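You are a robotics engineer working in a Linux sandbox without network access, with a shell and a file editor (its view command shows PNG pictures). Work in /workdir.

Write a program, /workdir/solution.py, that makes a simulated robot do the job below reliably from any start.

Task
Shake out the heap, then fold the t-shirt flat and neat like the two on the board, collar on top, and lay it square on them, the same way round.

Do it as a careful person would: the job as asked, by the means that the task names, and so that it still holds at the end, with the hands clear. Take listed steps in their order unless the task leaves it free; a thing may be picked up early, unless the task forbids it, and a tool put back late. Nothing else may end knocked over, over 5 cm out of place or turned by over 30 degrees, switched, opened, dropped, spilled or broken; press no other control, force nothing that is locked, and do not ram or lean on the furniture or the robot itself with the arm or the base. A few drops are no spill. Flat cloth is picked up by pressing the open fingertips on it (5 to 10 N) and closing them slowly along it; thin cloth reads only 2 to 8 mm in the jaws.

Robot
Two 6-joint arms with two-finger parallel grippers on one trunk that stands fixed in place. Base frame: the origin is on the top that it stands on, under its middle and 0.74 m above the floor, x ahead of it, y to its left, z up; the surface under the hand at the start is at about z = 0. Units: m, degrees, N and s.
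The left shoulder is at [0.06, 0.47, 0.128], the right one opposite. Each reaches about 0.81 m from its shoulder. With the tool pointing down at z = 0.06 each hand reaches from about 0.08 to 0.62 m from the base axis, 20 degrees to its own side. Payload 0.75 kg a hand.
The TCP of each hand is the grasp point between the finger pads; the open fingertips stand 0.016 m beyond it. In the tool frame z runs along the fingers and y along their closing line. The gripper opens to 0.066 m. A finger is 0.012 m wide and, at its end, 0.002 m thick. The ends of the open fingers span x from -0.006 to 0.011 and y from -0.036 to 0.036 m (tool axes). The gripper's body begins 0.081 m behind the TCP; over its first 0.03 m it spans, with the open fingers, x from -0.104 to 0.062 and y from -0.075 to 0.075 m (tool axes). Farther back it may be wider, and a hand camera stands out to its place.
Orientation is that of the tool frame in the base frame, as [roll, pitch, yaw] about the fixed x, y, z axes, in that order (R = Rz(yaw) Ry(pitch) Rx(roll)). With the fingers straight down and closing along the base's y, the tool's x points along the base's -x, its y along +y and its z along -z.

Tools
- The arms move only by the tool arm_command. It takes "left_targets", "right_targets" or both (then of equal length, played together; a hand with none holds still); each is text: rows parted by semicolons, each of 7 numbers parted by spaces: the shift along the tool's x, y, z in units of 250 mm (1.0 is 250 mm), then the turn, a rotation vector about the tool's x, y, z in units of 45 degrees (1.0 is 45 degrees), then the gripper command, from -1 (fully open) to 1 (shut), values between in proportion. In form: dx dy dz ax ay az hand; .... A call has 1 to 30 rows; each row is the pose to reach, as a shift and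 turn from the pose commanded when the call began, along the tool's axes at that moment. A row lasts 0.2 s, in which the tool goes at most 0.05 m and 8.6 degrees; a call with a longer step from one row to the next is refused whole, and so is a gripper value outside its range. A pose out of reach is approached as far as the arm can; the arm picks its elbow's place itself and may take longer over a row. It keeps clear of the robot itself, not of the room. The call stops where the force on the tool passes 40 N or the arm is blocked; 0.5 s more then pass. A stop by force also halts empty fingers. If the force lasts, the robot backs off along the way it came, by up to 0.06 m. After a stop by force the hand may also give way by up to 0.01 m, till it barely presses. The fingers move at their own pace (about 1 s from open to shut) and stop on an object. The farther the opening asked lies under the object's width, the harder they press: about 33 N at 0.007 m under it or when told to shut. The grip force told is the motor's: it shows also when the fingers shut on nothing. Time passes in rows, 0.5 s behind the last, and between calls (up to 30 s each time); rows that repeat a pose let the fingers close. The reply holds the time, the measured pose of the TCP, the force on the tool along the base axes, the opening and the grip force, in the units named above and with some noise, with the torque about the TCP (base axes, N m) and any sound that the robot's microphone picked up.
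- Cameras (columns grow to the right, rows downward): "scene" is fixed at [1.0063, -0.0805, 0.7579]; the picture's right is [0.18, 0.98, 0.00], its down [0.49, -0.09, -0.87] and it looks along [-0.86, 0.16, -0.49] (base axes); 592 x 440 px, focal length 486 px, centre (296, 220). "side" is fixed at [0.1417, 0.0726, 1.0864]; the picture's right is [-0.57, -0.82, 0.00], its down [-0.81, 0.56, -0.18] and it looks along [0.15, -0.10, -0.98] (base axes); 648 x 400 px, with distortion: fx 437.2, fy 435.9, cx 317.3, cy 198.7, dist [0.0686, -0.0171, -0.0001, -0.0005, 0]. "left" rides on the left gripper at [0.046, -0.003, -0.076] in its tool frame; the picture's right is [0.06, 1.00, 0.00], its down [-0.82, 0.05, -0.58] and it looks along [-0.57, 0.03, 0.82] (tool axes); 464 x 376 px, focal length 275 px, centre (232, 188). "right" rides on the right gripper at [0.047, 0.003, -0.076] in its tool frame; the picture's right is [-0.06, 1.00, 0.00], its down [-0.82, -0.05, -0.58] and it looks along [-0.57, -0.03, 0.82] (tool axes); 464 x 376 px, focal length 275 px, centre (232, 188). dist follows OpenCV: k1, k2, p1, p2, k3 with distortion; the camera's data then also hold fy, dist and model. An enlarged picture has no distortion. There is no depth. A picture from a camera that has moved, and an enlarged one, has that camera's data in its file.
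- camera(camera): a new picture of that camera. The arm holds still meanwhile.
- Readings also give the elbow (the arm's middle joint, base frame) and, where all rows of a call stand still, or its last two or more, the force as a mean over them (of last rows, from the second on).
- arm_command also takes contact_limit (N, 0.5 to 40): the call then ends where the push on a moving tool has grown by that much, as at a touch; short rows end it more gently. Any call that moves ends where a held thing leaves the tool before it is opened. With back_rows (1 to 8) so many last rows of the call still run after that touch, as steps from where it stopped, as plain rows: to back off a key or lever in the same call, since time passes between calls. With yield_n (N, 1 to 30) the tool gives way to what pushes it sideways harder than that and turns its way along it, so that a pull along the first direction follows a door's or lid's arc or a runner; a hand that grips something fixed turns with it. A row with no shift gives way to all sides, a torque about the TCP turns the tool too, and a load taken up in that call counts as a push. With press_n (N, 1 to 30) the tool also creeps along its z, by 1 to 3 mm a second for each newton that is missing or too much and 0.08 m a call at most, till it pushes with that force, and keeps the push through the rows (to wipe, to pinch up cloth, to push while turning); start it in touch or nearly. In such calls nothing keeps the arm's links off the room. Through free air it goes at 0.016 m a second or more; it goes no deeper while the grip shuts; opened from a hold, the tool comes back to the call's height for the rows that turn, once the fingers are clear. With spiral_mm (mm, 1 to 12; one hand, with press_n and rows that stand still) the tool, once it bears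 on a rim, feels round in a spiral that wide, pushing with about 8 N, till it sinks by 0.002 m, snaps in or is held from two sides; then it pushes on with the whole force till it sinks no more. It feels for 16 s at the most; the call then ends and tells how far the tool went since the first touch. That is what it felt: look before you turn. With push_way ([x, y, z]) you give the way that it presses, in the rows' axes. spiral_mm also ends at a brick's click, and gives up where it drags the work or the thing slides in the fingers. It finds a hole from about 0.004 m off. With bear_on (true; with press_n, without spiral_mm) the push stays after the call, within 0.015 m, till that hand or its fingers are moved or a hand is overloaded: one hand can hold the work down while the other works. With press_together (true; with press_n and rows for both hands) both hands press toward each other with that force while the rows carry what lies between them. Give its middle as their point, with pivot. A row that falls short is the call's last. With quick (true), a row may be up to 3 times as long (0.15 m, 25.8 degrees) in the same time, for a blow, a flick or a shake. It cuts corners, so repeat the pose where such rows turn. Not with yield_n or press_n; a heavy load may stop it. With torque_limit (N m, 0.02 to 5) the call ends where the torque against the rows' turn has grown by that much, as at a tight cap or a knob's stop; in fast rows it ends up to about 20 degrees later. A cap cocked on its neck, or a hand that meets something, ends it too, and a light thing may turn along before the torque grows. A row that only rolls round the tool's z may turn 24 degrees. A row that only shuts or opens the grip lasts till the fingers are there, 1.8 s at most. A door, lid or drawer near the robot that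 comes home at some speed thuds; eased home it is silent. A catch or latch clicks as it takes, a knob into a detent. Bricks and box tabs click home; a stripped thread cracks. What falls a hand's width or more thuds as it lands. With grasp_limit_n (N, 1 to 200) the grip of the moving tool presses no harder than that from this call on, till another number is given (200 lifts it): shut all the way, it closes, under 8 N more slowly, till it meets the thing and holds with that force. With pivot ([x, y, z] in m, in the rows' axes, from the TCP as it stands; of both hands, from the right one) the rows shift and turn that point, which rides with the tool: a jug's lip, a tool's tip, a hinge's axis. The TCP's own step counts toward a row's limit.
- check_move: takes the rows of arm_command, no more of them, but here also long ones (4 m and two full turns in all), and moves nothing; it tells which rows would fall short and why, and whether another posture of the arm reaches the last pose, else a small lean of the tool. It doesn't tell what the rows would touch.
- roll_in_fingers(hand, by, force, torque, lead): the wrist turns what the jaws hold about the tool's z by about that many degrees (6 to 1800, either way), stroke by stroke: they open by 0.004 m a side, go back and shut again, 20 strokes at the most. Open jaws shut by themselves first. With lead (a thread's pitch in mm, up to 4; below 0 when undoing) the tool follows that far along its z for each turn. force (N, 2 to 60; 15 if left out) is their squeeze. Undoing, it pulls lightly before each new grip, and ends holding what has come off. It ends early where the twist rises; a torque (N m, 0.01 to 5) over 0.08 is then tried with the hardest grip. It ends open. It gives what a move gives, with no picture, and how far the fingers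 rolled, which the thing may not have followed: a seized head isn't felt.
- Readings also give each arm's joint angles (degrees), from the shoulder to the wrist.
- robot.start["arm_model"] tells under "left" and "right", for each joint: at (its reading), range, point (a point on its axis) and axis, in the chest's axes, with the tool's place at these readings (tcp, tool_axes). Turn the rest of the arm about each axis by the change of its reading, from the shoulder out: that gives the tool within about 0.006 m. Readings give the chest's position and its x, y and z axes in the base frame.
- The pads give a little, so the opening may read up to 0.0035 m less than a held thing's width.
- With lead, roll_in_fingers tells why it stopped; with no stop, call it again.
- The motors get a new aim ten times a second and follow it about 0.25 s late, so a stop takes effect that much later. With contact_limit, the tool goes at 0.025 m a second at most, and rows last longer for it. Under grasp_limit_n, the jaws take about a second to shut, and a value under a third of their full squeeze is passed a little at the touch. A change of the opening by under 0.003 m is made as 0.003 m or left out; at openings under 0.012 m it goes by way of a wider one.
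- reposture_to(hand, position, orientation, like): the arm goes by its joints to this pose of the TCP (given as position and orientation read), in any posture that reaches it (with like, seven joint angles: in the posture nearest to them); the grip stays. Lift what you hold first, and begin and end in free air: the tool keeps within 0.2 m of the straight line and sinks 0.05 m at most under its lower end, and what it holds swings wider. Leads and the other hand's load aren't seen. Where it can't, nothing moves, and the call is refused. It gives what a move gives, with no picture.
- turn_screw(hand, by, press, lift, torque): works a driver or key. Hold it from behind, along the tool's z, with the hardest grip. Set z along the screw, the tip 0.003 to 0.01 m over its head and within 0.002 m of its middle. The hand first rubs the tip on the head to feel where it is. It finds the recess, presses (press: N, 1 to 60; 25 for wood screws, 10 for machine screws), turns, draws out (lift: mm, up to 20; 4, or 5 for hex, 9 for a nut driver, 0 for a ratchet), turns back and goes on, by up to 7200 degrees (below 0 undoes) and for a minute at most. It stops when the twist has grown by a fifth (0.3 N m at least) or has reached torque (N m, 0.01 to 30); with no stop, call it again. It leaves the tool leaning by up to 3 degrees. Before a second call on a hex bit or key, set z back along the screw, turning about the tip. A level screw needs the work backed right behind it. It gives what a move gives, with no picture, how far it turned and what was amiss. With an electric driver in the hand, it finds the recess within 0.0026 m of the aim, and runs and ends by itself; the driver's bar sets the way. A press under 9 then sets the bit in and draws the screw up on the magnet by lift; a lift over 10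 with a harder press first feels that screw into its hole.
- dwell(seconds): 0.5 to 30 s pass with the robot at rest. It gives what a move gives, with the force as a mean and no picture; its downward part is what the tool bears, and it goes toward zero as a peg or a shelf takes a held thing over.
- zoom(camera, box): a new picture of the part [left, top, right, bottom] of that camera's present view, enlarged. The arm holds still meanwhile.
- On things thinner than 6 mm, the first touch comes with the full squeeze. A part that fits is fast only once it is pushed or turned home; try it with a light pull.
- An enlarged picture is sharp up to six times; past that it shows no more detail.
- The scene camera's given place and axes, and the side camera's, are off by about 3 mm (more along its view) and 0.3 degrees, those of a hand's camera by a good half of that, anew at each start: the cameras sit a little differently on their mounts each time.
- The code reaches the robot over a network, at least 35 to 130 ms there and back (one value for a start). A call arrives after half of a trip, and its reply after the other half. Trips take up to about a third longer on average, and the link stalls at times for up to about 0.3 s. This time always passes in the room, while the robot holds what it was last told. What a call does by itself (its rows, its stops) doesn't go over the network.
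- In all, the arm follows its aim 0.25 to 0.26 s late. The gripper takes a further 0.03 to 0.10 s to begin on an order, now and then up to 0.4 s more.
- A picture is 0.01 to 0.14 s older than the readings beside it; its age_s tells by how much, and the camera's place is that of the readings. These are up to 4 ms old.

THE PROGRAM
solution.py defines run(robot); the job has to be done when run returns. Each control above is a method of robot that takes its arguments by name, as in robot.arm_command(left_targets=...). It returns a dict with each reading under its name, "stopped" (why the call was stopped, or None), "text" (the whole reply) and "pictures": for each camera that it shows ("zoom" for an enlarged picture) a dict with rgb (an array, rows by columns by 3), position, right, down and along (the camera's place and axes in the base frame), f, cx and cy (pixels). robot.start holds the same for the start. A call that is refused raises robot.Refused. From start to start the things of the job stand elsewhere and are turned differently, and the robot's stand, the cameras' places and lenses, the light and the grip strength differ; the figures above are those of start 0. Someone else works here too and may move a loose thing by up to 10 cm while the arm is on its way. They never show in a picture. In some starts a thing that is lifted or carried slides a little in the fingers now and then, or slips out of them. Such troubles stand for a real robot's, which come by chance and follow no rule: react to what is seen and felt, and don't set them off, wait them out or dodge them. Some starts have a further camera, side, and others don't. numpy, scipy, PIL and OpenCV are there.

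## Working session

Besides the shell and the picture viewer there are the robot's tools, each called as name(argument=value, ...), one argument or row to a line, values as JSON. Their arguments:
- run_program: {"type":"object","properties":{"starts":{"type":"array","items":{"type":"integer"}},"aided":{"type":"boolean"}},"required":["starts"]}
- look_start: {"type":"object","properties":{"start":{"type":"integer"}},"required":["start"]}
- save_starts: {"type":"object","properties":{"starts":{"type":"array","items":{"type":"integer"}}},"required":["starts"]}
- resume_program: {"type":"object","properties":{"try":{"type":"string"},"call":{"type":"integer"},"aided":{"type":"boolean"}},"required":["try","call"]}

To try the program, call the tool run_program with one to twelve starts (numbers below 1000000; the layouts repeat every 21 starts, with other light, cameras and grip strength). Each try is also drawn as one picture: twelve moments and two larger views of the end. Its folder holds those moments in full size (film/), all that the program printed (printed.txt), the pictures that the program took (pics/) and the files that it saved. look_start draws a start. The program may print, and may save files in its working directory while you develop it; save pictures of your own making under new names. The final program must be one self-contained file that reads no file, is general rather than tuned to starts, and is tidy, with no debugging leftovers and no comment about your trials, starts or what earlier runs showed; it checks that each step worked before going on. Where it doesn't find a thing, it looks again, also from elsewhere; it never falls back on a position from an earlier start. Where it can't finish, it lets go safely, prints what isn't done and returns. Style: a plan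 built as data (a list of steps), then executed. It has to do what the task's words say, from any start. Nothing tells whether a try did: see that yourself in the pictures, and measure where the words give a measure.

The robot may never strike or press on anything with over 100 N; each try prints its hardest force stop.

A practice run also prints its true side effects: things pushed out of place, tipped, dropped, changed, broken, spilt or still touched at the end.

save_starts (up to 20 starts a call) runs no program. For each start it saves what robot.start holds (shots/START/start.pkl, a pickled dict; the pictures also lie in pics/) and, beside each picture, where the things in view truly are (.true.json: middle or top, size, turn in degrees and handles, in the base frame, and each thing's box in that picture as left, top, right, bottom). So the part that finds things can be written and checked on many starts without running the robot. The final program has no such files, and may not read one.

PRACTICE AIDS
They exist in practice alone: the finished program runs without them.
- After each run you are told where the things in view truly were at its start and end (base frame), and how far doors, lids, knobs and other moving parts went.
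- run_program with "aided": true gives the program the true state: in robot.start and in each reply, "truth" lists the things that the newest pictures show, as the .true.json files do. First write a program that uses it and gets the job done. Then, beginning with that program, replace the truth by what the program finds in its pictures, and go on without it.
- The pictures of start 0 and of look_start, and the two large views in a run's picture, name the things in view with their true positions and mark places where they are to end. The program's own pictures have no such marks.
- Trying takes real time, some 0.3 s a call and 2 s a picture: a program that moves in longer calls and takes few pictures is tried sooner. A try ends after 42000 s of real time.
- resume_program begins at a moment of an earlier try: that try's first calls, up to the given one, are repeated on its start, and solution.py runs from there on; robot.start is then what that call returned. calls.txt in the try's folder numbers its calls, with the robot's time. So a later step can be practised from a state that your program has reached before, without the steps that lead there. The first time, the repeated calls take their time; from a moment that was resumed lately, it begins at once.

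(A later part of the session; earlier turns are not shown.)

```bash
cd /workdir; cat src/c_eyes.py src/d_shape.py src/f_job.py
```

```text
def project(picture, points):
    offset = points - np.asarray(picture['position'])
    depth = np.maximum(offset @ picture['along'], 1e-3)
    x, y = offset @ picture['right'] / depth, offset @ picture['down'] / depth
    if picture.get('dist') is not None:
        k1, k2, p1, p2, k3 = picture['dist']
        r = np.minimum(x * x + y * y, 1.5)
        scale = 1 + k1 * r + k2 * r ** 2 + k3 * r ** 3
        x, y = x * scale + 2 * p1 * x * y + p2 * (r + 2 * x * x), y * scale + p1 * (r + 2 * y * y) + 2 * p2 * x * y
    return picture['f'] * x + picture['cx'], picture.get('fy', picture['f']) * y + picture['cy']


class Sight:
    """A picture laid out on the map at some height, with its light and tint measured against the table's."""

    def __init__(self, picture, height, robot_balls):
        self.eye, self.height = np.asarray(picture['position']), height
        rows, columns = picture['rgb'].shape[:2]
        screen = np.zeros((rows, columns), np.uint8)
        for centre, radius in robot_balls:
            depth = (centre - self.eye) @ picture['along']
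            if depth > 0.02:
                cv2.circle(screen, [int(w) for w in project(picture, centre)], int(picture['f'] * (radius + 0.03) / depth), 1, -1)
        u, v = (np.clip(w - 0.5, -1, 4000).astype(np.float32) for w in project(picture, raised(GRID, height)))
        self.seen = (u > 1) & (u < columns - 2) & (v > 1) & (v < rows - 2)
        image = cv2.remap(picture['rgb'].astype(np.float32), u, v, cv2.INTER_LINEAR, borderMode=cv2.BORDER_REPLICATE)
        image = cv2.GaussianBlur(image, (0, 0), 0.8) + 4
        near = image[self.seen & (distance(GRID, 0) < 0.4)]
        white = np.median(near[near.min(1) >= np.percentile(near.min(1), 60)], 0) if len(near) else np.full(3, 150)
        shade = np.log(image / white)
        self.light = shade.mean(2)
        self.tint = shade - self.light[..., None]
        self.strength = np.linalg.norm(self.tint, axis=2)
        dull = (self.light < -0.45) & (self.strength < 0.35)
        self.clear = self.seen & ~grown(dull & (cv2.remap(screen, u, v, cv2.INTER_NEAREST) > 0), 0.006)

    def coloured(self, tint):
        share = self.tint @ tint / (tint @ tint)
        off = np.linalg.norm(self.tint - share[..., None] * tint, axis=2)
        return self.seen & (share > 0.38) & (off < 0.45 * share * np.linalg.norm(tint)) & (self.light > -2.2)

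    def bare_table(self):
        """The smooth grey surface round the robot's foot."""
        plain = self.seen & (self.strength < 0.075) & (abs(self.light + 0.08) < 0.4)
        for field, blur, limit in ((self.light, 0.9, 0.011), (self.tint[..., 0] - self.tint[..., 2], 2.0, 0.006)):
            plain &= np.hypot(*np.gradient(cv2.GaussianBlur(field, (0, 0), blur))) < limit
        labels, _ = ndimage.label(depth_in(~grown(~grown(plain, 0.003), 0.003)) > 0.014)
        return grown(np.isin(labels, labels[distance(GRID, 0) < 0.22]) & (labels > 0), 0.021)


def closed(mask, by):
    """The mask with its narrow gaps and small holes filled."""
    labels, _ = ndimage.label(depth_in(grown(mask, by)) <= by)
    return mask | (labels == 0) | (np.bincount(labels.ravel()) * CELL ** 2 < 0.006)[labels]


def blobs(mask, least):
    labels, count = ndimage.label(mask)
    return [labels == i for i in 1 + np.flatnonzero(np.bincount(labels.ravel())[1:] * CELL ** 2 > least)]


def outline(mask):
    contours, _ = cv2.findContours(mask.astype(np.uint8), cv2.RETR_EXTERNAL, cv2.CHAIN_APPROX_NONE)
    return ORIGIN + CELL * max(contours, key=len)[:, 0, ::-1]


class View:
    """The shirt as it lies: where there is cloth, where its print shows, and where there is surely none."""

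    def __init__(self, cloth, marks, known, table, height):
        self.cloth, self.marks, self.bare, self.table, self.height = cloth, marks, known & table & ~cloth, table, height
        self.middle = GRID[cloth].mean(0)


def fused(sights, masks, gap=0):
    """The first camera has its say wherever it has a clear view; the next fills in. Hidden strips are bridged."""
    mask, known = np.zeros((2, CELLS, CELLS), bool)
    for sight, own in zip(sights, masks):
        mask |= own & ~known
        known |= sight.clear
    return closed(mask | (closed(mask, 0.06) & ~known), gap) if gap else mask


class Eyes:
    """Keeps the map of the table and finds the shirt on it."""

    def __init__(self, robot, arms):
        self.robot, self.arms = robot, arms
        self.cameras = [name for name in ('side', 'scene') if name in robot.start['pictures']]

    def sight(self, camera, height=0.005):
        body = [(centre, radius) for a, b, radius in MAST for centre in np.linspace(a, b, 14)]
        for hand in HANDS:
            centres, radii = balls(hand, self.arms.measured(hand)[None])
            body += zip(centres[0], radii)
        return Sight(self.robot.camera(camera=camera)['pictures'][camera], height, body)

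    def survey(self):
        """Learn the free table, the cloth's tint and which cloth is the heap."""
        sights = [self.sight(camera) for camera in self.cameras]
        table = largest(fused(sights, [sight.bare_table() for sight in sights], 0.012) | (distance(GRID, 0) < 0.1))
        if area(table) < 0.1:
            raise Trouble('the table is not seen')
        self.top = hull(table)
        inner = depth_in(self.top) > 0.03
        vivid = np.vstack([sight.tint[inner & sight.seen & (sight.light > -1.6) & (sight.strength > 0.4)] for sight in sights])
        if len(vivid) * CELL ** 2 < 0.003:
            raise Trouble('no cloth is seen')
        self.tint = np.median(vivid, 0)
        cloth = fused(sights, [sight.coloured(self.tint) for sight in sights])
        things = [blob for blob in blobs(closed(cloth, 0.008), 0.004) if area(blob & inner) > 0.004]
        if not things:
            raise Trouble('no heap is seen')
        heap = min(things, key=lambda blob: distance(GRID[blob].mean(0), SHOULDER['right'][:2]))
        self.elsewhere = grown(np.any([np.zeros_like(heap), *blobs(cloth & ~heap, 0.001)], 0), 0.015)
        self.table = closed(table | (grown(heap, 0.05) & self.top), 0.012) & (distance(GRID, 0) > MAST[0][2])
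        self.room = depth_in(self.table)
        self.arms.room = [(self.room, CLUTTER)]
        self.sweep = depth_in(self.table | ~inner)

    def has_moved(self, view, places):
        """Whether the cloth's outline near the places is no longer the view's."""
        now, near = self.look(view.height), np.any([distance(GRID, place[:2]) < 0.1 for place in places], 0)
        differs = (now.cloth & (depth_in(view.bare) > 0.012)) | (now.bare & (depth_in(view.cloth) > 0.012))
        return area(differs & near) > 0.0015

    def look(self, height=0.005):
        sights = [self.sight(camera, height) for camera in self.cameras]
        known = np.any([sight.clear for sight in sights], 0)
        cloth = fused(sights, [sight.coloured(self.tint) & ~self.elsewhere for sight in sights], 0.008)
        cloth = largest(cloth, cloth & self.top)
        if area(cloth) < 0.004:
            raise Trouble('the shirt is not seen')
        white = fused(sights, [sight.clear & (sight.light > -0.45) & (sight.strength < 0.2) for sight in sights])
        return View(cloth, white & (depth_in(cloth) > 0.008), known, self.table, height)


def inside(polygon, points):
    """How deep the points lie in a polygon and its mirror image."""
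    contour = polygon.astype(np.float32)
    return np.array([cv2.pointPolygonTest(contour, (abs(float(s)), float(t)), True) for s, t in points])


SAMPLES = lattice(0.31, 0.29, 0.0125)
IN_BODY = inside(np.vstack([BODY, (-0.1, 0.2), (-0.1, HEM)]), SAMPLES)
IN_SLEEVE = inside(SLEEVE, SAMPLES) > 0
SLEEVE_SWING = (distance(np.column_stack([abs(SAMPLES[:, 0]), SAMPLES[:, 1]]), ARMHOLE) < 0.135) & (abs(SAMPLES[:, 0]) > 0.135)
WEIGHTS = np.select([IN_BODY > 0, IN_SLEEVE, SLEEVE_SWING, IN_BODY > -0.06], [1, 0.6, 0, -1])


class Tip:
    """A corner of the cloth's outline: its place, the way into the cloth, and how far it stands out."""

    def __init__(self, place, inward, boldness=1.0):
        self.place, self.inward, self.boldness = place, unit(inward), boldness
        self.grip = place + INSET * self.inward


def tips(view):
    """The corners of the outline, the boldest first."""
    edge = outline(depth_in(depth_in(view.cloth) > 0.004) > -0.004)[::2]
    cloth = GRID[::2, ::2][view.cloth[::2, ::2]]
    apart = distance(edge[:, None], cloth)
    boldness = sum(0.5 - (apart < radius).sum(1) * (2 * CELL) ** 2 / (np.pi * radius ** 2) for radius in (0.04, 0.08))
    found = []
    for i in np.argsort(-boldness):
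        if boldness[i] > 0.12 and all(distance(edge[i], tip.place) > 0.07 for tip in found):
            found.append(Tip(edge[i], cloth[apart[i] < 0.05].mean(0) - edge[i], boldness[i]))
    return found


class Shirt(Frame):
    """The shirt's pattern laid over a view, and how well it fits. It is sought near a frame, if one is given.
    The part that would lie in the unseen region is known to be gathered or folded in."""

    def __init__(self, view, near, unseen):
        evidence = cv2.GaussianBlur((view.cloth * 1.0 - view.bare) * ~unseen, (0, 0), 2)
        used = WEIGHTS != 0

        def rate(place):
            return lookup(evidence, place(SAMPLES[used])) @ WEIGHTS[used] / (WEIGHTS[used] > 0).sum()

        def fitted(frame):
            frame, _ = best_frame(rate, frame.origin, frame.angle + np.arange(-15, 16, 3), 0.048, 0.012)
            return best_frame(rate, frame.origin, frame.angle + np.arange(-3, 3.1, 1), 0.009, 0.003)

        frame, rating = fitted(near or best_frame(rate, view.middle, range(0, 360, 10), 0.06, 0.02)[0])
        self.face_up = area(view.marks) > 0.0005
        self.sure = 1.0
        if near is None:
            turned, rival = fitted(Frame(frame.origin, frame.angle + 180))
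            self.sure = rating - rival
            if self.face_up:
                self.sure += np.clip(2 * frame.local(GRID[view.marks].mean(0))[1], -0.1, 0.1)
            if self.sure < 0:
                frame, self.sure = turned, -self.sure
        super().__init__(frame.origin, frame.angle)
        places = self.place(SAMPLES)
        cloth, bare = lookup(view.cloth, places), lookup(view.bare, places)
        counted = ~lookup(unseen, places)
        body = (IN_BODY > 0) & counted
        self.shown = body.sum() / (IN_BODY > 0).sum() + 0.1 * (near is not None)
        self.lacking = (bare & body).sum() / body.sum()
        self.covered = (cloth & body).sum() / body.sum()
        self.stray = (cloth & lookup(view.table, places) & counted & (IN_BODY < -0.015) & ~SLEEVE_SWING).sum() / body.sum()
        self.edge = self.local(outline(view.cloth))

    def is_open(self):
        return self.shown > 0.58 and self.lacking < 0.12 and self.covered > 0.72 and self.stray < 0.03

    def hem_corner(self, side):
        near = self.edge[np.argmax(self.edge @ (side, -1.0))]
        return Tip(self.place(near), unit((-side, 1.0)) @ self.axes)

    def sleeve_tip(self, side):
        """The end of the sleeve on that side, or what stands out most there."""
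        armhole = ARMHOLE * (side, 1)
        apart = distance(self.edge, armhole)
        end = self.edge[np.argmax((self.edge - armhole) @ (2 * side, 0.25) + apart / 2 - (apart > 0.17))]
        return Tip(self.place(end), (armhole - (0.03 * side, 0.02) - end) @ self.axes)


def box(mask, angle):
    """The frame and size of the rectangle that fits a mask, turned near the angle, and how far anything sticks out of it."""
    def sides(frame):
        local = frame.local(outline(mask))
        middle, half = (local.min(0) + local.max(0)) / 2, np.ptp(local, axis=0) / 2
        share = (local - middle) / half
        return [local[(share[:, axis] * way > 0.4) & (abs(share[:, 1 - axis]) < 0.7)] for axis in (0, 1) for way in (-1, 1)]

    frame = Frame(GRID[mask].mean(0), angle)
    for _ in range(2):
        left, right = sides(frame)[:2]
        if min(len(left), len(right)) > 8:
            frame = Frame(frame.origin, frame.angle - np.degrees(np.mean([np.polyfit(e[:, 1], e[:, 0], 1)[0] for e in (left, right)])))
    if min(map(len, sides(frame))) < 4:
        raise Trouble('the cloth is not square')
    limits = np.array([np.median(e[:, axis]) for e, axis in zip(sides(frame), (0, 0, 1, 1))]).reshape(2, 2)
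    frame, size = Frame(frame.place(limits.mean(1)), frame.angle), np.ptp(limits, axis=1) + CELL
    return frame, size, (abs(frame.local(outline(mask))) - size / 2).max(0)


class Glimpse:
    """The pile as the hand camera shows it: the rays to its outline and the places of its print."""

    def __init__(self, sight, tint, fingertips, near):
        self.eye, self.pivot = sight.eye, fingertips
        red = sight.coloured(tint) & (distance(GRID, near) < 0.3)
        self.cloth = largest(closed(red, 0.012), red)
        if area(self.cloth) < 0.008:
            raise Trouble('the pile is not seen')
        self.middle = GRID[self.cloth].mean(0)
        self.marks = GRID[(depth_in(self.cloth) > 0.008) & (sight.light > -0.45) & (sight.strength < 0.2)]
        edge = outline(self.cloth)[::2]
        edge = edge[~lookup(grown(~sight.seen | ((sight.light < -1.05) & (sight.strength < 0.25)), 0.006), edge)]
        self.rays = raised(edge, sight.height) - sight.eye

    def places(self, tilt, height):
        """Where the rays meet a level, once the hand is turned by its unknown tilt."""
        turn = Rotation.from_rotvec(tilt)
        eye, rays = self.pivot + turn.apply(self.eye - self.pivot), turn.apply(self.rays)
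        return eye[:2] + rays[:, :2] * ((height - eye[2]) / rays[:, 2:])


def fit_pile(glimpses):
    """The pile's frame and size and the hand's tilt, from glimpses at different heights and places."""
    def misses(values):
        frame = Frame(values[:2], values[2])
        levels = [np.vstack([glimpse.places(values[5:], height) for glimpse in glimpses]) for height in (0.018, PILE_TOP - 0.01)]
        off = np.min([(abs(frame.local(level)) - values[3:5] / 2).max(1) for level in levels], 0)
        return np.r_[off, (values[3:5] - FOLDED) * 0.5, values[5:] * 0.1]

    first = glimpses[0]
    middle, _, angle = cv2.minAreaRect(first.places(np.zeros(3), PILE_TOP).astype(np.float32))
    if len(first.marks) < 20:
        raise Trouble('the way round of the pile is not seen')
    away = bearing(middle - first.marks.mean(0))
    guess = [*middle, away + wrap(angle - away, 90), *FOLDED, 0, 0, 0]
    fit = optimize.least_squares(misses, guess, loss='soft_l1', f_scale=0.002, x_scale=[1, 1, 300, 1, 1, 3, 3, 3])
    if np.median(abs(fit.fun)) > 0.005 or abs(fit.x[3:5] - FOLDED).max() > 0.03:
        raise Trouble('the pile is not made out')
    return Frame(fit.x[:2], fit.x[2]), fit.x[3:5], fit.x[5:]


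HALF_WIDTH, LENGTH = 0.1, 0.236  # where the folds are made
GATHER, LEAD, SLACK = 0.012, 0.55, 0.08
HEAP_TOP, HEAP_AREA = 0.09, 0.05
HEM_END, LEAN_FOLD = -1, 35
SIDE_GRIPS = {'left': np.array([0.152, -0.205]), 'right': np.array([0.245, 0.12])}
< truncated lines 290-327 >
...ts, ends, 0.012)[1:]


class Job:
    """The steps of the job. Each checks its result and raises Trouble if it falls short."""

    def __init__(self, robot):
        self.arms = Arms(robot)
        self.eyes = Eyes(robot, self.arms)
        self.hands = Hands(self.arms, self.eyes)
        self.tried = []

    def look(self, height=0.005):
        self.hands.park()
        self.view = self.eyes.look(height)
        return self.view

    def fold_plan(self, frame, starts, ends, base):
        """The cost, the pinches and the stops of a fold."""
        way = (sum(ends.values()) - sum(starts.values())) @ frame.axes
        poses, cost = self.hands.pinches({hand: (frame.place(start), way) for hand, start in starts.items()},
                                         {hand: frame.place(end) for hand, end in ends.items()})
        stops = fold_stops(frame, starts, ends, base)
        return cost + self.hands.route(stops, poses)[1] / 3, poses, stops

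    def far_plan(self, shirt, grips):
        return self.fold_plan(shirt, grips, {hand: np.array([-2 * (HALF_WIDTH + GATHER) - s, t]) for hand, (s, t) in grips.items()}, 0.012)

    def across_plan(self, strip, size):
        def plan(side):
            start = HEM_END * (size[1] / 2 - INSET)
            starts, ends = ({hand: np.array([s * side * (size[0] / 2 - 0.028), t]) for hand, s in zip(HANDS, (-1, 1))}
                            for t in (start, 2 * HEM_END * (LENGTH - size[1] / 2 + GATHER) - start))
            return self.fold_plan(strip, starts, ends, 0.025)

        return cheapest_of(plan, [(-1,), (1,)])

    def rehearse(self, berth, margin):
        """What it costs to make all the folds at a berth."""
        cost = self.hands.route([stop(near_ends(berth, SIDE_GRIPS)), *near_fold(berth, SIDE_GRIPS)], PARK)[1] / 3
        cost += self.far_plan(berth, {hand: grip * (-1, 1) for hand, grip in SIDE_GRIPS.items()})[0]
        return cost + self.across_plan(berth, (2 * HALF_WIDTH, COLLAR - HEM))[0] - 400 * margin, berth

    def survey(self):
        self.hands.park()
        self.eyes.survey()
        self.sites = Sites(self.eyes)
        _, self.berth = cheapest_of(self.rehearse, self.sites.berths(), 'there is no room to fold the shirt')

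    def pick_up(self):
        """Take a heap by its top. Take a shirt that lies lower, or a heap that was missed, by a corner."""
        def plan(hand, tip, surface):
            poses, cost = self.hands.pinches({hand: (tip.grip, tip.inward)}, surface=surface)
            tries = sum(distance(place, tip.grip) < 0.04 for place in self.tried)
            return cost / 10 - tip.boldness + tries + distance(tip.grip, SHOULDER[hand][:2]), poses, tip

        if len(self.tried) % 3 == 0 and area(self.look(HEAP_TOP / 2).cloth) < HEAP_AREA:
            top = GRID.reshape(-1, 2)[depth_in(self.view.cloth).argmax()]
            choices = itertools.product(HANDS, [Tip(top, (0, 0))], [HEAP_TOP])
        else:
            choices = itertools.product(HANDS, tips(self.look()), [0])
        _, poses, tip = cheapest_of(plan, choices)
        self.tried.append(tip.grip)
        self.hands.pinch(poses, self.view)

    def trail(self, length):
        """Shake the shirt in one hand and trail it along the table. It hangs about that long."""
        self.hands.park([other(self.holder)])
        self.tail = lane = self.sites.lane(self.holder, length)
        self.hands.hoist({self.holder: raised(lane.place((0, length - 0.1)), length + 0.13)})
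        self.hands.carry([stop({self.holder: raised(lane.place((0, length)), length + 0.03)}, 0.4),
                          stop({self.holder: raised(lane.origin, 0.07)}, 0.3)])
        self.view = self.eyes.look()

    def shake_out(self):
        """Pick the shirt up, unless it still hangs from a hand, and shake it; then shake it by the corner that hung lowest."""
        if not any(self.arms.aim[hand][Z] > 0.12 for hand in self.hands.holding()):
            self.pick_up()
        self.holder = self.hands.holding()[0]
        self.trail(0.33 if len(self.tried) == 1 else 0.46)
        self.regrip(self.holder)
        self.trail(0.48)

    def regrip(self, keeper):
        """Take the corner that trails farthest, at best while the keeper holds on."""
        def plan(kept, tip):
            free, held, far = other(kept), self.arms.aim[kept][:2], self.tail.local(tip.place)[1]
            require(far > 0.08 and distance(tip.grip, held) > 0.15 and lookup(self.eyes.room, tip.grip) > 0, 'no corner trails')
            turn = wrap(125 - bearing(tip.grip - held) + 180 * (free == 'right'))
            poses, cost = self.hands.pinches({free: (tip.grip, tip.inward)}, turn=turn, kept=[kept])
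            return cost / 20 - tip.boldness - 2 * far + 0.3 * (kept != keeper), free, poses

        _, self.holder, poses = cheapest_of(plan, itertools.product(self.hands.holding(), tips(self.view)))
        self.hands.pinch(poses, self.view)

    def lay(self, ends, way, drop, slack=0.0):
        """Hang the shirt from both hands, shake it, and draw it onto the table, where it trails the ends in the given way.
        It hangs that far down. With slack, the hands come down on their ends from that height, which draws its tail nearer."""
        low = min(end[Z] for end in ends.values())

        def places(height, out):
            def at(aside, ahead):
                return {hand: end + raised(Frame((0, 0), bearing(way)).place((aside, ahead + LEAD * (end[Z] - low))), height - low)
                        for hand, end in ends.items()}

            for aside, ahead in sorted(lattice(0.1, 0.3, 0.01), key=lambda shift: abs(shift) @ (2, 1)):
                there = at(aside, out + ahead)
                if all(distance(there[hand], SHOULDER[hand]) < 0.77 and distance(there[hand][:2], SHOULDER[hand][:2]) > 0.23 for hand in HANDS):
                    return there
            raise Trouble('there is no room to hang the shirt')

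        hanging = places(0.49, 0.25)
        self.hands.hoist(hanging, line_turn({hand: self.arms.aim[hand][:2] for hand in HANDS}, {hand: hanging[hand][:2] for hand in HANDS}))
        above = {hand: end + (0, 0, slack) for hand, end in ends.items()}
        self.hands.carry([stop(places(drop + 0.06, 0.42), 0.35), stop(places(drop, 0.4), 0.2), stop(above, 0.25), stop(ends, 0.2)])
        self.view = self.eyes.look()

    def landing(self, width):
        """The place where both hands draw the shirt out, and their ends."""
        frame = self.sites.landing(width)
        return frame, {hand: raised(frame.place((s, 0)), 0.03) for hand, s in zip(HANDS, (-width / 2, width / 2))}

    def draw_out(self, by_hem=False):
        """Lay the shirt from both hands. Tells whether it then lies open."""
        self.tail, ends = self.landing(min(distance(self.arms.aim['left'][:3], self.arms.aim['right'][:3]), 0.52))
        self.lay(ends, self.tail.axes[1], 0.38, SLACK)
        self.unseen, self.folded = self.tail.local(GRID)[..., 1] < 0.01, False
        self.shirt = Shirt(self.view, Frame(self.tail.place((0, 0.16)), self.tail.angle) if by_hem else None, self.unseen)
        return self.shirt.is_open()

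    def spread(self):
        """Change grips, corner by corner, till the shirt lies open."""
        for kept in ('left', 'left', 'right', 'left', 'right'):
            self.regrip(kept)
            if self.draw_out():
                return
        raise Trouble('the shirt does not open')

    def hold_plan(self, shirt, side, by_sleeve):
        """The cost and the pinches of taking a hem corner with the left hand, and its sleeve or the other hem corner with the right."""
        corners = {'left': shirt.hem_corner(side), 'right': shirt.sleeve_tip(side) if by_sleeve else shirt.hem_corner(-side)}
        require(all(lookup(self.eyes.room, tip.grip) > 0 for tip in corners.values()), 'those corners cannot be taken')
        places = {hand: tip.grip for hand, tip in corners.items()}
        s, t = shirt.local(places['right']) * (side, 1)
        grips = {'left': SIDE_GRIPS['left'], 'right': (SIDE_GRIPS['right'][0] if lookup(grown(self.unseen, 0.06), places['right']) else s, t)}
        ends = near_ends(self.berth, grips) if by_sleeve else self.landing(distance(*places.values()))[1]
        turn = line_turn(places, {hand: end[:2] for hand, end in ends.items()})
        require(abs(turn) < 135, 'the arms would cross')
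        poses, cost = self.hands.pinches({hand: (place, shirt.axes[1 - by_sleeve]) for hand, place in places.items()}, ends, turn)
        ends_face_up = shirt.face_up == ((side > 0) == by_sleeve)
        return cost + 10 * ends_face_up + 25 * (not by_sleeve), poses, grips if by_sleeve else None

    def fold_first_side(self):
        """Take the shirt edge by edge till it lies face down in its berth, and fold the held side in."""
        choices = list(itertools.product((-1, 1), (True, False)))
        for turn in range(5):
            self.shirt = shirt = Shirt(self.look(), self.shirt, self.unseen)
            require(shirt.is_open(), 'the shirt does not lie open')
            if self.folded and not shirt.face_up and shirt.edge[:, 0].max() < HALF_WIDTH + 0.035:
                return
            _, poses, grips = cheapest_of(functools.partial(self.hold_plan, shirt), [(-1, True)] if self.folded else choices)
            self.hands.pinch(poses, self.view)
            if grips:
                self.lay(near_ends(self.berth, grips), -self.berth.axes[0], 0.34)
                self.unseen, self.folded = self.berth.local(GRID)[..., 0] > 0.05, True
                self.shirt = shirt = Shirt(self.view, self.berth, self.unseen)
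                self.hands.carry(near_fold(shirt, {hand: (s, shirt.local(self.arms.aim[hand][:2])[1]) for hand, (s, _) in grips.items()}))
            else:
                self.draw_out(by_hem=True)
                choices = [(-1, True), (1, True)]
        raise Trouble('the shirt does not come to lie face down')

    def fold_second_side(self):
        shirt = Shirt(self.look(), self.shirt, self.unseen)
        corners = {'left': shirt.hem_corner(-1), 'right': shirt.sleeve_tip(-1)}
        _, poses, stops = self.far_plan(shirt, {hand: shirt.local(tip.grip) for hand, tip in corners.items()})
        self.hands.pinch(poses, self.view)
        self.hands.carry(stops)
        self.bundle, self.size, jutting = box(self.look().cloth, shirt.angle)
        require(abs(self.size[0] - FOLDED[0]) < 0.022 and jutting[0] < 0.02, 'the sides are not folded in neatly')

    def fold_across(self):
        """Fold the hem up to the shoulders."""
        self.bundle, self.size, _ = box(self.look().cloth, self.bundle.angle)
        _, poses, stops = self.across_plan(self.bundle, self.size)
        self.hands.pinch(poses, self.view)
        self.hands.carry(stops)
        self.bundle, self.size, jutting = box(self.look().cloth, self.bundle.angle + 180 * (HEM_END > 0))
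        require(abs(self.size - FOLDED).max() < 0.022 and jutting.max() < 0.02, 'the shirt is not folded square')

    def glimpse(self, place, back, height, aside=0):
        """Look at a place with the left hand's camera, from nearer its shoulder."""
        spot = Frame(place, azimuth('left', place)).place((aside, -back))
        there = {'left': pose(raised(spot, height), tilt=-8, opening=JAWS)}
        self.arms.move(leg(there, 0.5, swing=True), leg(there, rows=2))
        return Glimpse(self.eyes.sight('left', PILE_TOP - 0.005), self.eyes.tint, self.arms.measured('left')[:3], place)

    def find_pile(self):
        """Find the pile with the left hand's camera, first where the fixed cameras saw other cloth."""
        guesses = sorted((GRID[blob].mean(0) for blob in blobs(self.eyes.elsewhere & grown(self.eyes.top, 0.1), 0.004)), key=np.linalg.norm)
        guesses = [place for place in guesses if distance(place, SHOULDER['left'][:2]) < 0.65][:1]
        for guess in guesses + [SHOULDER['left'][:2] + 0.45 * heading(angle) for angle in (-135, -165, -110)]:
            with contextlib.suppress(Trouble):
                middle = self.glimpse(guess, 0.2, 0.27).middle
                views = ((0.2, 0.27, 0.08), (0.2, 0.27, -0.08), (0.15, 0.12, 0))
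                self.note_pile(fit_pile([self.glimpse(middle, *view) for view in views])[0])
                return self.hands.park()
        raise Trouble('the pile is not found')

    def note_pile(self, pile):
        self.pile = pile
        low = (abs(pile.local(GRID)) < FOLDED / 2 + 0.09).all(-1)
        self.arms.room = [(self.eyes.room, PILE_TOP), (depth_in(self.eyes.table | low), CLUTTER)]

    def stack(self):
        """Take the folded shirt by its fold, turn it over and lay it on the pile, collar first."""
        pile, (bundle, (_, length), _) = self.pile, box(self.look().cloth, self.bundle.angle)
        edge = INSET - length / 2
        swing = azimuth('left', pile.origin) - azimuth('left', bundle.origin)
        turn = swing + wrap(pile.angle + 180 * (HEM_END < 0) - bundle.angle - swing)
        poses, _ = self.hands.pinches({'left': (bundle.place((0, edge)), bundle.axes[1])}, {'left': pile.origin}, turn, leeway=0)
        self.hands.pinch(poses, self.view)
        high = PILE_TOP + length + 0.02
        first, last = bundle.place((0, edge + 0.6 * length)), pile.place((0, length / 2 + 0.05))
        shoulder = SHOULDER['left'][:2]
        angles = np.linspace(azimuth('left', first), azimuth('left', last), 5)
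        arc = shoulder + heading(angles) * np.array([0, 0.29, 0.29, 0.29, distance(last, shoulder)])[:, None]
        stops = [stop({'left': raised(first, high - 0.04)}, 0.2)]
        stops += [stop({'left': raised(place, high)}, 0.2, turn / 4) for place in arc[1:]]
        stops += [stop({'left': raised(last, high - 0.06)}, 0.1),
                  stop({'left': raised(pile.place((0, edge + GATHER)), PILE_TOP + 0.02)}, 0.12)]
        self.hands.carry(stops)
        self.hands.park()


# The steps: what each does, how, and the step to go back to if it goes wrong.
PLAN = [('look the table over', Job.survey, 0),
        ('shake out the heap', Job.shake_out, 1),
        ('spread the shirt', Job.spread, 1),
        ('fold one side in', Job.fold_first_side, 1),
        ('fold the other side in', Job.fold_second_side, 1),
        ('fold the shirt across', Job.fold_across, 1),
        ('find the pile', Job.find_pile, 6),
        ('lay the shirt on the pile', Job.stack, 1)]
SETBACKS = 14


def run(robot):
    job, index, setbacks = Job(robot), 0, 0
    while index < len(PLAN) and setbacks <= SETBACKS:
        name, step, fallback = PLAN[index]
        try:
            step(job)
            index += 1
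        except Trouble as trouble:
            print(f'Could not {name}: {trouble}.')
            setbacks += 1
            if not isinstance(trouble, Miss) or step is Job.spread:
                index = fallback
    with contextlib.suppress(Trouble):
        job.hands.park()
    print('Not done: ' + ', '.join(name for name, *_ in PLAN[index:]) + '.' if index < len(PLAN) else 'Done.')
```

```bash
cd /workdir/tmp; cat rv.py; cat z.py; cat ../dev/shim.py; cat ../dev/build.py; sed -n 1,45p ../src/f_job.py
```

```text
"""rv.py RUN [lo hi] [PX=..] : top views of every side picture and scene snaps, labelled by call number"""
import sys,glob,os,re,json
from util import *
def pic(f):
    d=json.load(open(f[:-4]+'.json')); d['rgb']=cv2.imread(f)[...,::-1].copy(); return d
def calls(run):
    """[(n, camera, where, t, file)]"""
    out=[]
    for l in open(f'/workdir/runs/{run}/log.txt'):
        m=re.match(r'\[(\d+) t=([\d.]+) .*?\] camera (\S*) camera=(\w+)',l)
        if m: out.append((int(m[1]),m[4],m[3],float(m[2])))
    fs=sorted(f for f in glob.glob(f'/workdir/runs/{run}/pics/*.png') if not os.path.basename(f).startswith('000'))
    fs.sort(key=lambda f:int(os.path.basename(f).split('_')[0]))
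    assert len(fs)==len(out),(len(fs),len(out))
    return [(*o,f) for o,f in zip(out,fs)]
def top(f,c=(.15,.08),w=.7,px=220,z=.005):
    return ortho(pic(f),c[0]-w/2,c[0]+w/2,c[1]-w/2,c[1]+w/2,w/px,z)[:px,:px]
def side_view(f,px):
    p=pic(f); u,v=project(p,np.array([[.2,.08,.27]])); d=np.linalg.norm(np.array(p['position'])-[.2,.08,.27]); h=p['f']*.45/d
    M=np.array([[px/2/h,0,px/2-u[0]*px/2/h],[0,px/2/h,px/2-v[0]*px/2/h]]); return cv2.warpAffine(p['rgb'],M,(px,px),flags=cv2.INTER_AREA)
def sheet(run,lo=0,hi=999,px=200,moved=False,snaps=True,c=(.15,.08),w=.7):
    ims=[]; C=calls(run); last=None
    for i,(n,cam,where,t,f) in enumerate(C):
        if not lo<=n<=hi: continue
        if cam=='side' and (moved or 'has_moved' not in where):
            if last and n-last==2: last=n; continue
            last=n; a=top(f,c,w,px); b=top(C[i+1][4],c,w,px) if i+1<len(C) and C[i+1][1]=='scene' else a
            a=np.where(a.sum(2,keepdims=True)>0,a,b)
        elif cam=='scene' and 'snap' in where and snaps: a=side_view(f,px)
        else: continue
        a=a.copy(); cv2.putText(a,f"{run.split('start')[1]}:{n} {where.split('/')[0][-9:]} {t:.0f}",(2,11),0,.38,(255,255,0),1); ims.append(a)
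    return ims
if __name__=='__main__':
    kw={}; runs=[]; ncol=8
    for a in sys.argv[1:]:
        if '=' in a: k,v=a.split('='); kw[k]=eval(v)
        else: runs.append(a)
    ncol=kw.pop('n',8); ims=[]
    for r in runs:
        r,*rg=r.split(':'); r=r.replace('/','_start'); k=dict(kw)
        if rg: k['lo'],k['hi']=map(int,rg)
        ims+=sheet(r,**k)
        while len(ims)%ncol: ims.append(np.zeros((1,1,3),np.uint8))
    cv2.imwrite('/workdir/tmp/o.png',tile(ims,ncol)[...,::-1]); print(len(ims))
"""z.py run:call[,call] ... [w=.. px=.. c=(..) n=..] zoomed top views (side) or raw crops (scene)"""
from rv import *
kw=dict(w=.55,px=380,c=(.17,.06),n=5); ims=[]
items=[a for a in sys.argv[1:] if '=' not in a]
for a in sys.argv[1:]:
    if '=' in a: k,v=a.split('='); kw[k]=eval(v)
for a in items:
    r,ns=a.split(':'); r=r.replace('/','_start'); C={c[0]:c for c in calls(r)}
    for n in map(int,ns.split(',')):
        _,cam,where,t,f=C[n]
        if cam=='side': im=top(f,kw['c'],kw['w'],kw['px'])
        elif cam=='scene':
            p=pic(f); P=np.array([*kw['c'],kw.get('z',.05)]); u,v=project(p,P[None]); h=p['f']*kw['w']/2/np.linalg.norm(np.array(p['position'])-P); px=kw['px']
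            im=cv2.warpAffine(p['rgb'],np.array([[px/2/h,0,px/2-u[0]*px/2/h],[0,px/2/h,px/2-v[0]*px/2/h]]),(px,px),flags=cv2.INTER_CUBIC)
        else: im=cv2.resize(pic(f)['rgb'],(kw['px'],int(kw['px']*.81)))
        im=(255*(im/255.)**kw.get('g',.75)).astype('u1').copy(); cv2.putText(im,f"{r.split('start')[1]}:{n} {t:.0f}",(2,14),0,.5,(255,255,0),1); ims.append(im)
cv2.imwrite('/workdir/tmp/o.png',tile(ims,kw['n'])[...,::-1])


# ---- development shim
import json, sys, time, traceback
_run, _LOG, _T0 = run, open('log.txt', 'w'), time.time()
def say(*a): print(*a, file=_LOG, flush=True)
def r3(v, n=3): return np.round(np.asarray(v, float), n).tolist()
class TimeUp(BaseException): pass
class Logged:
    def __init__(s, robot):
        s.r, s.start, s.Refused, s.n, s.cpu, s.t, s.last = robot, robot.start, robot.Refused, 0, time.process_time(), 0, robot.start
    def __getattr__(s, name):
        def call(**k):
            if time.time() - _T0 > CAP * 60 and not FINISHING[0]: raise TimeUp()
            cpu = time.process_time() - s.cpu; s.n += 1
            try: r = getattr(s.r, name)(**k)
            except s.Refused as e: s.n -= 1; say('REFUSED', name, e); raise
            finally: s.cpu = time.process_time()
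            s.t = r.get('time_s', s.t); s.last = r
            where = '/'.join(f.name for f in traceback.extract_stack()[:-1] if f.name not in ('run', 'call', 'send', 'move', '<module>', 'w', '<listcomp>', 'co2'))
            where = where.split('/')[-3:]
            o = f"[{s.n} t={s.t:.1f} w={time.time()-_T0:.0f} cpu={cpu:.2f}] {name} {'/'.join(where)} " + ' '.join(f'{a}={v.count(";")+1 if a.endswith("targets") else v}' for a, v in k.items())
            if r.get('stopped'): o += f" STOP={r['stopped']}"
            for h in HANDS:
                if h + '_targets' in k:
                    o += f"\n     {h[0]} p={r[h+'_position']} o={r[h+'_orientation']} F={r[h+'_contact_force']} op={r[h+'_opening']} gf={r[h+'_grip_force']} q={[round(q) for q in r[h+'_joint angles']]}"
            if name == 'arm_command':
                extra = [l for l in r['text'].splitlines() if not l.startswith(('left_', 'right_', 'time_s', 'chest')) and l.strip()]
                if extra: o += '\n     TEXT ' + ' | '.join(extra)[:400]
            say(o)
            for t in r.get('truth') or []:
                if t['name'].endswith('t-shirt') and 'own_corners' in t and (name != 'camera' or k['camera'] != 'side'):
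                    say('     TRUTH', json.dumps({a: t.get(a) for a in ('own_corners', 'neck', 'top_z', 'lies_open')}))
            return r
        return call
FINISHING = [False]
def run(robot):
    G = globals()
    c = robot.start['pictures']['scene']['position'] if 'scene' in robot.start.get('pictures', {}) else (0, 0)
    V = VARIANTS.get((round(float(c[0]), 3), round(float(c[1]), 3)), {}); G.update(V); say('variant', V); print('variant', V)
    R = Logged(robot)
    for t in robot.start.get('truth') or []: say('START', t)
    def snap():
        if SNAP: R.camera(camera='scene')
    def after(cls, name, fn):
        old = getattr(cls, name)
        def w(self, *a, **k):
            o = old(self, *a, **k); fn(self, o, *a); return o
        setattr(cls, name, w)
    def sent(self, o, rows, options):
        for h, p in rows.items(): say(f'     {h[0]} aim={r3(p[-1,:3])} {r3(p[-1,3:6],0)} got={r3(self.measured(h)[:3])} {r3(self.measured(h)[3:6],0)}')
    after(Arms, 'send', sent)
    after(Hands, 'hoist', lambda *a: snap())
    after(Hands, 'carry', lambda self, o, *a: snap() if sys._getframe(2).f_code.co_name not in ('lay', 'trail') else 0)
    after(Shirt, '__init__', lambda s, o, *a: say(f'  SHIRT n={R.n} o={r3(s.origin)} a={s.angle:.1f} up={s.face_up} sure={s.sure:.2f} shown={s.shown:.2f} lack={s.lacking:.2f} cov={s.covered:.2f} stray={s.stray:.2f} open={s.is_open()} smax={s.edge[:,0].max():.3f}'))
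    after(Job, 'survey', lambda s, o: say(f'  BERTH {r3(s.berth.origin)} {s.berth.angle}'))
    after(Job, 'note_pile', lambda s, o, p: say(f'  PILE {r3(p.origin)} {p.angle:.1f}'))
    bx = G['box']
    def box2(*a):
        o = bx(*a); say(f'  BOX n={R.n} o={r3(o[0].origin)} a={o[0].angle:.1f} size={r3(o[1])} jut={r3(o[2])}'); return o
    G['box'] = box2
    req = G['require']
    def soft(c, m):
        if not c and sys._getframe(1).f_code.co_name in SOFT: say('  SOFT', m); print('soft:', m)
        else: req(c, m)
    G['require'] = soft
    def staged(name, fn):
        def w(job):
            say(f'== {name} t={R.t:.0f} n={R.n}')
            try: fn(job)
            except Trouble as e:
                say('  TROUBLE', e, '/'.join(f'{f.name}:{f.lineno}' for f in traceback.extract_tb(e.__traceback__)[1:])); print(f't={R.t:.0f} n={R.n}', end=' '); snap(); raise
        return w
    for i, (name, fn, *rest) in enumerate(PLAN):
        w = staged(name, fn); setattr(Job, fn.__name__, staged(name, getattr(Job, fn.__name__))); PLAN[i] = (name, getattr(Job, fn.__name__), *rest)
    try: _run(R)
    except TimeUp: print('TIME UP'); say('TIME UP')
    except Exception: say(traceback.format_exc()); print(traceback.format_exc()[-600:])
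    FINISHING[0] = True
    for cam in robot.start['pictures']:
        if cam in ('side', 'scene'): R.camera(camera=cam)
    print(f't={R.t:.0f} calls={R.n} wall={(time.time()-_T0)/60:.0f} min')
"""python dev/build.py final | dev CAP=.. SOFT=.. [start:K=V,K=V ...]"""
import sys,os,pickle
src='\n\n\n'.join(open('/workdir/src/'+f).read().strip('\n') for f in sorted(os.listdir('/workdir/src')) if f.endswith('.py'))+'\n'
if sys.argv[1]!='final':
    o=dict(CAP=150,SOFT=(),SNAP=True); V={}
    for a in sys.argv[2:]:
        if a.split(':')[0].isdigit():
            n,v=a.split(':',1); c=pickle.load(open(f'/workdir/shots/{n}/start.pkl','rb'))['pictures']['scene']['position']
            V[round(float(c[0]),3),round(float(c[1]),3)]=eval(f'dict({v})')
        else: k,v=a.split('=',1); o[k]=eval(v)
    src+=open('/workdir/dev/shim.py').read()+''.join(f'{k} = {v!r}\n' for k,v in o.items())+f'VARIANTS = {V!r}\n'
open('/workdir/solution.py','w').write(src); compile(src,'solution.py','exec'); print(len(src.splitlines()),'lines')
HALF_WIDTH, LENGTH = 0.1, 0.236  # where the folds are made
GATHER, LEAD, SLACK = 0.012, 0.55, 0.08
HEAP_TOP, HEAP_AREA = 0.09, 0.05
HEM_END, LEAN_FOLD = -1, 35
SIDE_GRIPS = {'left': np.array([0.152, -0.205]), 'right': np.array([0.245, 0.12])}


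def require(condition, complaint):
    if not condition:
        raise Trouble(complaint)


def cheapest_of(plan, choices, complaint='there is no way to take hold of the shirt'):
    """Of the choices that can be planned, the plan that costs least. A plan begins with its cost."""
    plans = []
    for choice in choices:
        with contextlib.suppress(Trouble):
            plans.append(plan(*choice))
    require(plans, complaint)
    return min(plans, key=lambda plan: plan[0])


def fold_stops(frame, starts, ends, base):
    """Stops that carry each hand's grip over a fold, from its start to its end in the frame."""
    def places(share, height):
        return {hand: raised(frame.place(start + (ends[hand] - start) * share), base + height * distance(ends[hand], start) / 2)
                for hand, start in starts.items()}

    back = LEAN_FOLD * unit(sum(starts.values()) - sum(ends.values())) @ frame.axes
    return [stop(places(0.12, 0.35), 0.15), stop(places(0.5, 0.85), 0.2, point=back / 2),
            stop(places(0.85, 0.35), 0.2, point=back), stop(places(1, 0), 0.12, point=back)]


def near_ends(berth, grips):
    """Where the hands end when they draw the shirt into its berth by the grips on its near side."""
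    rises = {hand: s - grips['left'][0] + 0.035 for hand, (s, _) in grips.items()}
    return {hand: raised(berth.place((s - 0.37 * rises[hand], t)), rises[hand]) for hand, (s, t) in grips.items()}


def near_fold(shirt, grips):
    """Stops that fold the held side over the body."""
    starts, ends = ({hand: np.array([HALF_WIDTH + way * (s - GATHER - HALF_WIDTH), t]) for hand, (s, t) in grips.items()} for way in (1, -1))
    return fold_stops(shirt, starts, ends, 0.012)[1:]
```

```bash
cd /workdir; ls runs | grep 008; for s in 7 4; do grep -n -i "lay\|open\|step" runs/008_start$s/log.txt | cut -c1-170 | head -24; done
```

```text
008_start0
008_start1
008_start2
008_start21
008_start22
008_start23
008_start28
008_start3
008_start4
008_start6
008_start7
008_start8
2:START {'name': 'junior t-shirt', 'centre': [-0.041, -0.155, 0.035], 'corners': [[-0.009, -0.242, 0.01], [0.083, -0.126, 0.004], [-0.092, -0.064, 0.006], [-0.157, -0.178
9:     TRUTH {"own_corners": [[0.019, -0.101, 0.002], [-0.022, -0.167, 0.001], [-0.123, -0.097, 0.001], [0.053, -0.164, 0.003]], "neck": [-0.144, -0.182, 0.002], "top_z":
14:     TRUTH {"own_corners": [[0.019, -0.101, 0.002], [-0.022, -0.167, 0.001], [-0.123, -0.097, 0.001], [0.053, -0.164, 0.003]], "neck": [-0.144, -0.182, 0.002], "top_z"
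19:     TRUTH {"own_corners": [[0.019, -0.101, 0.002], [-0.022, -0.167, 0.001], [-0.123, -0.097, 0.001], [0.053, -0.164, 0.003]], "neck": [-0.144, -0.182, 0.002], "top_z"
23:     TRUTH {"own_corners": [[0.019, -0.101, 0.002], [-0.022, -0.167, 0.001], [-0.123, -0.097, 0.001], [0.053, -0.164, 0.003]], "neck": [-0.144, -0.182, 0.002], "top_z"
27:     TRUTH {"own_corners": [[0.019, -0.101, 0.002], [-0.022, -0.167, 0.001], [-0.123, -0.097, 0.001], [0.053, -0.164, 0.003]], "neck": [-0.144, -0.182, 0.002], "top_z"
31:     TRUTH {"own_corners": [[0.02, -0.1, 0.002], [-0.027, -0.17, 0.001], [-0.122, -0.097, 0.001], [0.054, -0.164, 0.003]], "neck": [-0.144, -0.186, 0.002], "top_z": 0.
36:     TRUTH {"own_corners": [[0.197, 0.06, 0.182], [0.22, 0.0, 0.197], [0.194, -0.042, 0.164], [0.236, 0.058, 0.15]], "neck": [0.184, -0.104, 0.222], "top_z": 0.444, "l
39:     TRUTH {"own_corners": [[0.197, 0.061, 0.183], [0.221, 0.001, 0.197], [0.196, -0.04, 0.164], [0.236, 0.059, 0.151]], "neck": [0.188, -0.102, 0.22], "top_z": 0.444,
43:     TRUTH {"own_corners": [[0.219, 0.034, 0.011], [0.222, -0.043, 0.004], [0.176, -0.051, 0.001], [0.294, -0.005, 0.01]], "neck": [0.141, -0.147, 0.002], "top_z": 0.0
47:     TRUTH {"own_corners": [[0.219, 0.034, 0.011], [0.222, -0.043, 0.004], [0.176, -0.051, 0.001], [0.294, -0.005, 0.01]], "neck": [0.141, -0.147, 0.002], "top_z": 0.0
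51:     TRUTH {"own_corners": [[0.219, 0.034, 0.011], [0.222, -0.043, 0.004], [0.176, -0.051, 0.001], [0.294, -0.005, 0.01]], "neck": [0.141, -0.147, 0.002], "top_z": 0.0
56:     TRUTH {"own_corners": [[0.221, 0.034, 0.01], [0.222, -0.042, 0.002], [0.176, -0.051, 0.001], [0.284, -0.019, 0.002]], "neck": [0.14, -0.148, 0.002], "top_z": 0.07
61:     TRUTH {"own_corners": [[0.222, 0.035, 0.011], [0.222, -0.041, 0.002], [0.176, -0.051, 0.001], [0.284, -0.019, 0.002]], "neck": [0.14, -0.148, 0.002], "top_z": 0.0
66:     TRUTH {"own_corners": [[0.363, 0.091, 0.228], [0.219, 0.151, 0.048], [0.298, 0.145, 0.089], [0.272, 0.117, 0.587]], "neck": [0.298, 0.085, 0.328], "top_z": 0.6, "
69:     TRUTH {"own_corners": [[0.361, 0.091, 0.228], [0.219, 0.152, 0.048], [0.298, 0.145, 0.089], [0.272, 0.117, 0.587]], "neck": [0.298, 0.085, 0.329], "top_z": 0.601,
73:     TRUTH {"own_corners": [[0.23, 0.154, 0.048], [0.136, 0.162, 0.001], [0.223, 0.137, 0.002], [-0.079, 0.278, 0.07]], "neck": [0.131, 0.16, 0.016], "top_z": 0.084, "
77:     TRUTH {"own_corners": [[0.23, 0.154, 0.048], [0.136, 0.162, 0.001], [0.223, 0.137, 0.002], [-0.079, 0.278, 0.068]], "neck": [0.13, 0.161, 0.016], "top_z": 0.083, 
82:     TRUTH {"own_corners": [[0.23, 0.153, 0.048], [0.136, 0.162, 0.001], [0.223, 0.137, 0.002], [-0.079, 0.278, 0.068]], "neck": [0.13, 0.16, 0.016], "top_z": 0.082, "
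87:     TRUTH {"own_corners": [[0.229, 0.15, 0.046], [0.136, 0.16, 0.002], [0.222, 0.134, 0.002], [-0.079, 0.278, 0.067]], "neck": [0.13, 0.158, 0.016], "top_z": 0.082, "
89:[25 t=42.6 w=1456 cpu=0.10] arm_command draw_out/lay/hoist left_targets=13 right_targets=13 quick=True
93:     TRUTH {"own_corners": [[0.334, 0.137, 0.162], [0.356, -0.018, 0.315], [0.425, -0.073, 0.313], [0.235, 0.308, 0.477]], "neck": [0.375, 0.155, 0.304], "top_z": 0.49
96:[26 t=42.6 w=1459 cpu=0.00] camera lay/<lambda>/snap camera=scene
97:     TRUTH {"own_corners": [[0.335, 0.138, 0.163], [0.355, -0.018, 0.316], [0.427, -0.072, 0.313], [0.235, 0.308, 0.478]], "neck": [0.375, 0.155, 0.305], "top_z": 0.49
2:START {'name': 'junior t-shirt', 'centre': [-0.041, -0.155, 0.035], 'corners': [[-0.009, -0.242, 0.01], [0.083, -0.126, 0.004], [-0.092, -0.064, 0.006], [-0.157, -0.178
9:     TRUTH {"own_corners": [[0.019, -0.101, 0.002], [-0.022, -0.167, 0.001], [-0.123, -0.097, 0.001], [0.053, -0.164, 0.003]], "neck": [-0.144, -0.182, 0.002], "top_z":
14:     TRUTH {"own_corners": [[0.019, -0.101, 0.002], [-0.022, -0.167, 0.001], [-0.123, -0.097, 0.001], [0.053, -0.164, 0.003]], "neck": [-0.144, -0.182, 0.002], "top_z"
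19:     TRUTH {"own_corners": [[0.019, -0.101, 0.002], [-0.022, -0.167, 0.001], [-0.123, -0.097, 0.001], [0.053, -0.164, 0.003]], "neck": [-0.144, -0.182, 0.002], "top_z"
23:     TRUTH {"own_corners": [[0.019, -0.101, 0.002], [-0.022, -0.167, 0.001], [-0.123, -0.097, 0.001], [0.053, -0.164, 0.003]], "neck": [-0.144, -0.182, 0.002], "top_z"
27:     TRUTH {"own_corners": [[0.019, -0.101, 0.002], [-0.022, -0.167, 0.001], [-0.123, -0.097, 0.001], [0.053, -0.164, 0.003]], "neck": [-0.144, -0.182, 0.002], "top_z"
31:     TRUTH {"own_corners": [[0.019, -0.101, 0.001], [-0.023, -0.168, 0.001], [-0.122, -0.097, 0.001], [0.053, -0.164, 0.003]], "neck": [-0.144, -0.183, 0.002], "top_z"
35:     TRUTH {"own_corners": [[0.019, -0.101, 0.001], [-0.023, -0.168, 0.001], [-0.122, -0.097, 0.001], [0.053, -0.164, 0.003]], "neck": [-0.144, -0.183, 0.002], "top_z"
41:     TRUTH {"own_corners": [[0.019, -0.101, 0.002], [-0.036, -0.165, 0.001], [-0.129, -0.095, 0.001], [0.048, -0.167, 0.003]], "neck": [-0.156, -0.186, 0.002], "top_z"
46:     TRUTH {"own_corners": [[0.019, -0.101, 0.002], [-0.036, -0.165, 0.001], [-0.129, -0.095, 0.001], [0.048, -0.167, 0.003]], "neck": [-0.156, -0.186, 0.002], "top_z"
50:     TRUTH {"own_corners": [[0.019, -0.101, 0.002], [-0.036, -0.165, 0.001], [-0.129, -0.095, 0.001], [0.048, -0.167, 0.003]], "neck": [-0.156, -0.186, 0.002], "top_z"
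54:     TRUTH {"own_corners": [[0.019, -0.101, 0.002], [-0.036, -0.165, 0.002], [-0.129, -0.095, 0.001], [0.048, -0.167, 0.003]], "neck": [-0.156, -0.186, 0.002], "top_z"
57:     TRUTH {"own_corners": [[0.019, -0.101, 0.002], [-0.036, -0.165, 0.001], [-0.129, -0.095, 0.001], [0.048, -0.167, 0.003]], "neck": [-0.156, -0.186, 0.002], "top_z"
63:     TRUTH {"own_corners": [[0.019, -0.101, 0.002], [-0.036, -0.165, 0.001], [-0.129, -0.095, 0.001], [0.048, -0.167, 0.003]], "neck": [-0.156, -0.186, 0.002], "top_z"
68:     TRUTH {"own_corners": [[0.019, -0.101, 0.002], [-0.036, -0.165, 0.001], [-0.129, -0.095, 0.001], [0.048, -0.167, 0.003]], "neck": [-0.156, -0.186, 0.002], "top_z"
72:     TRUTH {"own_corners": [[0.019, -0.101, 0.002], [-0.036, -0.165, 0.001], [-0.129, -0.095, 0.001], [0.048, -0.167, 0.003]], "neck": [-0.156, -0.186, 0.002], "top_z"
76:     TRUTH {"own_corners": [[0.019, -0.101, 0.002], [-0.036, -0.165, 0.001], [-0.129, -0.095, 0.001], [0.048, -0.167, 0.003]], "neck": [-0.156, -0.186, 0.002], "top_z"
80:     TRUTH {"own_corners": [[0.018, -0.097, 0.002], [-0.034, -0.163, 0.002], [-0.129, -0.095, 0.001], [0.054, -0.162, 0.001]], "neck": [-0.154, -0.191, 0.002], "top_z"
85:     TRUTH {"own_corners": [[0.331, -0.055, 0.342], [0.242, 0.042, 0.143], [0.319, 0.021, 0.125], [0.321, 0.011, 0.531]], "neck": [0.237, -0.063, 0.319], "top_z": 0.58
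88:     TRUTH {"own_corners": [[0.33, -0.056, 0.343], [0.239, 0.04, 0.143], [0.317, 0.021, 0.125], [0.321, 0.012, 0.532]], "neck": [0.237, -0.063, 0.32], "top_z": 0.586, 
92:     TRUTH {"own_corners": [[0.217, -0.185, 0.003], [0.245, 0.073, 0.002], [0.322, -0.024, 0.001], [0.033, -0.214, 0.069]], "neck": [0.129, -0.138, 0.002], "top_z": 0.
96:     TRUTH {"own_corners": [[0.217, -0.185, 0.003], [0.245, 0.073, 0.002], [0.322, -0.024, 0.001], [0.033, -0.215, 0.069]], "neck": [0.129, -0.138, 0.002], "top_z": 0.
100:     TRUTH {"own_corners": [[0.217, -0.185, 0.003], [0.245, 0.073, 0.002], [0.322, -0.024, 0.001], [0.034, -0.216, 0.068]], "neck": [0.129, -0.138, 0.002], "top_z": 0
105:     TRUTH {"own_corners": [[0.218, -0.185, 0.003], [0.245, 0.073, 0.002], [0.323, -0.033, 0.001], [0.035, -0.216, 0.069]], "neck": [0.131, -0.137, 0.001], "top_z": 0
```

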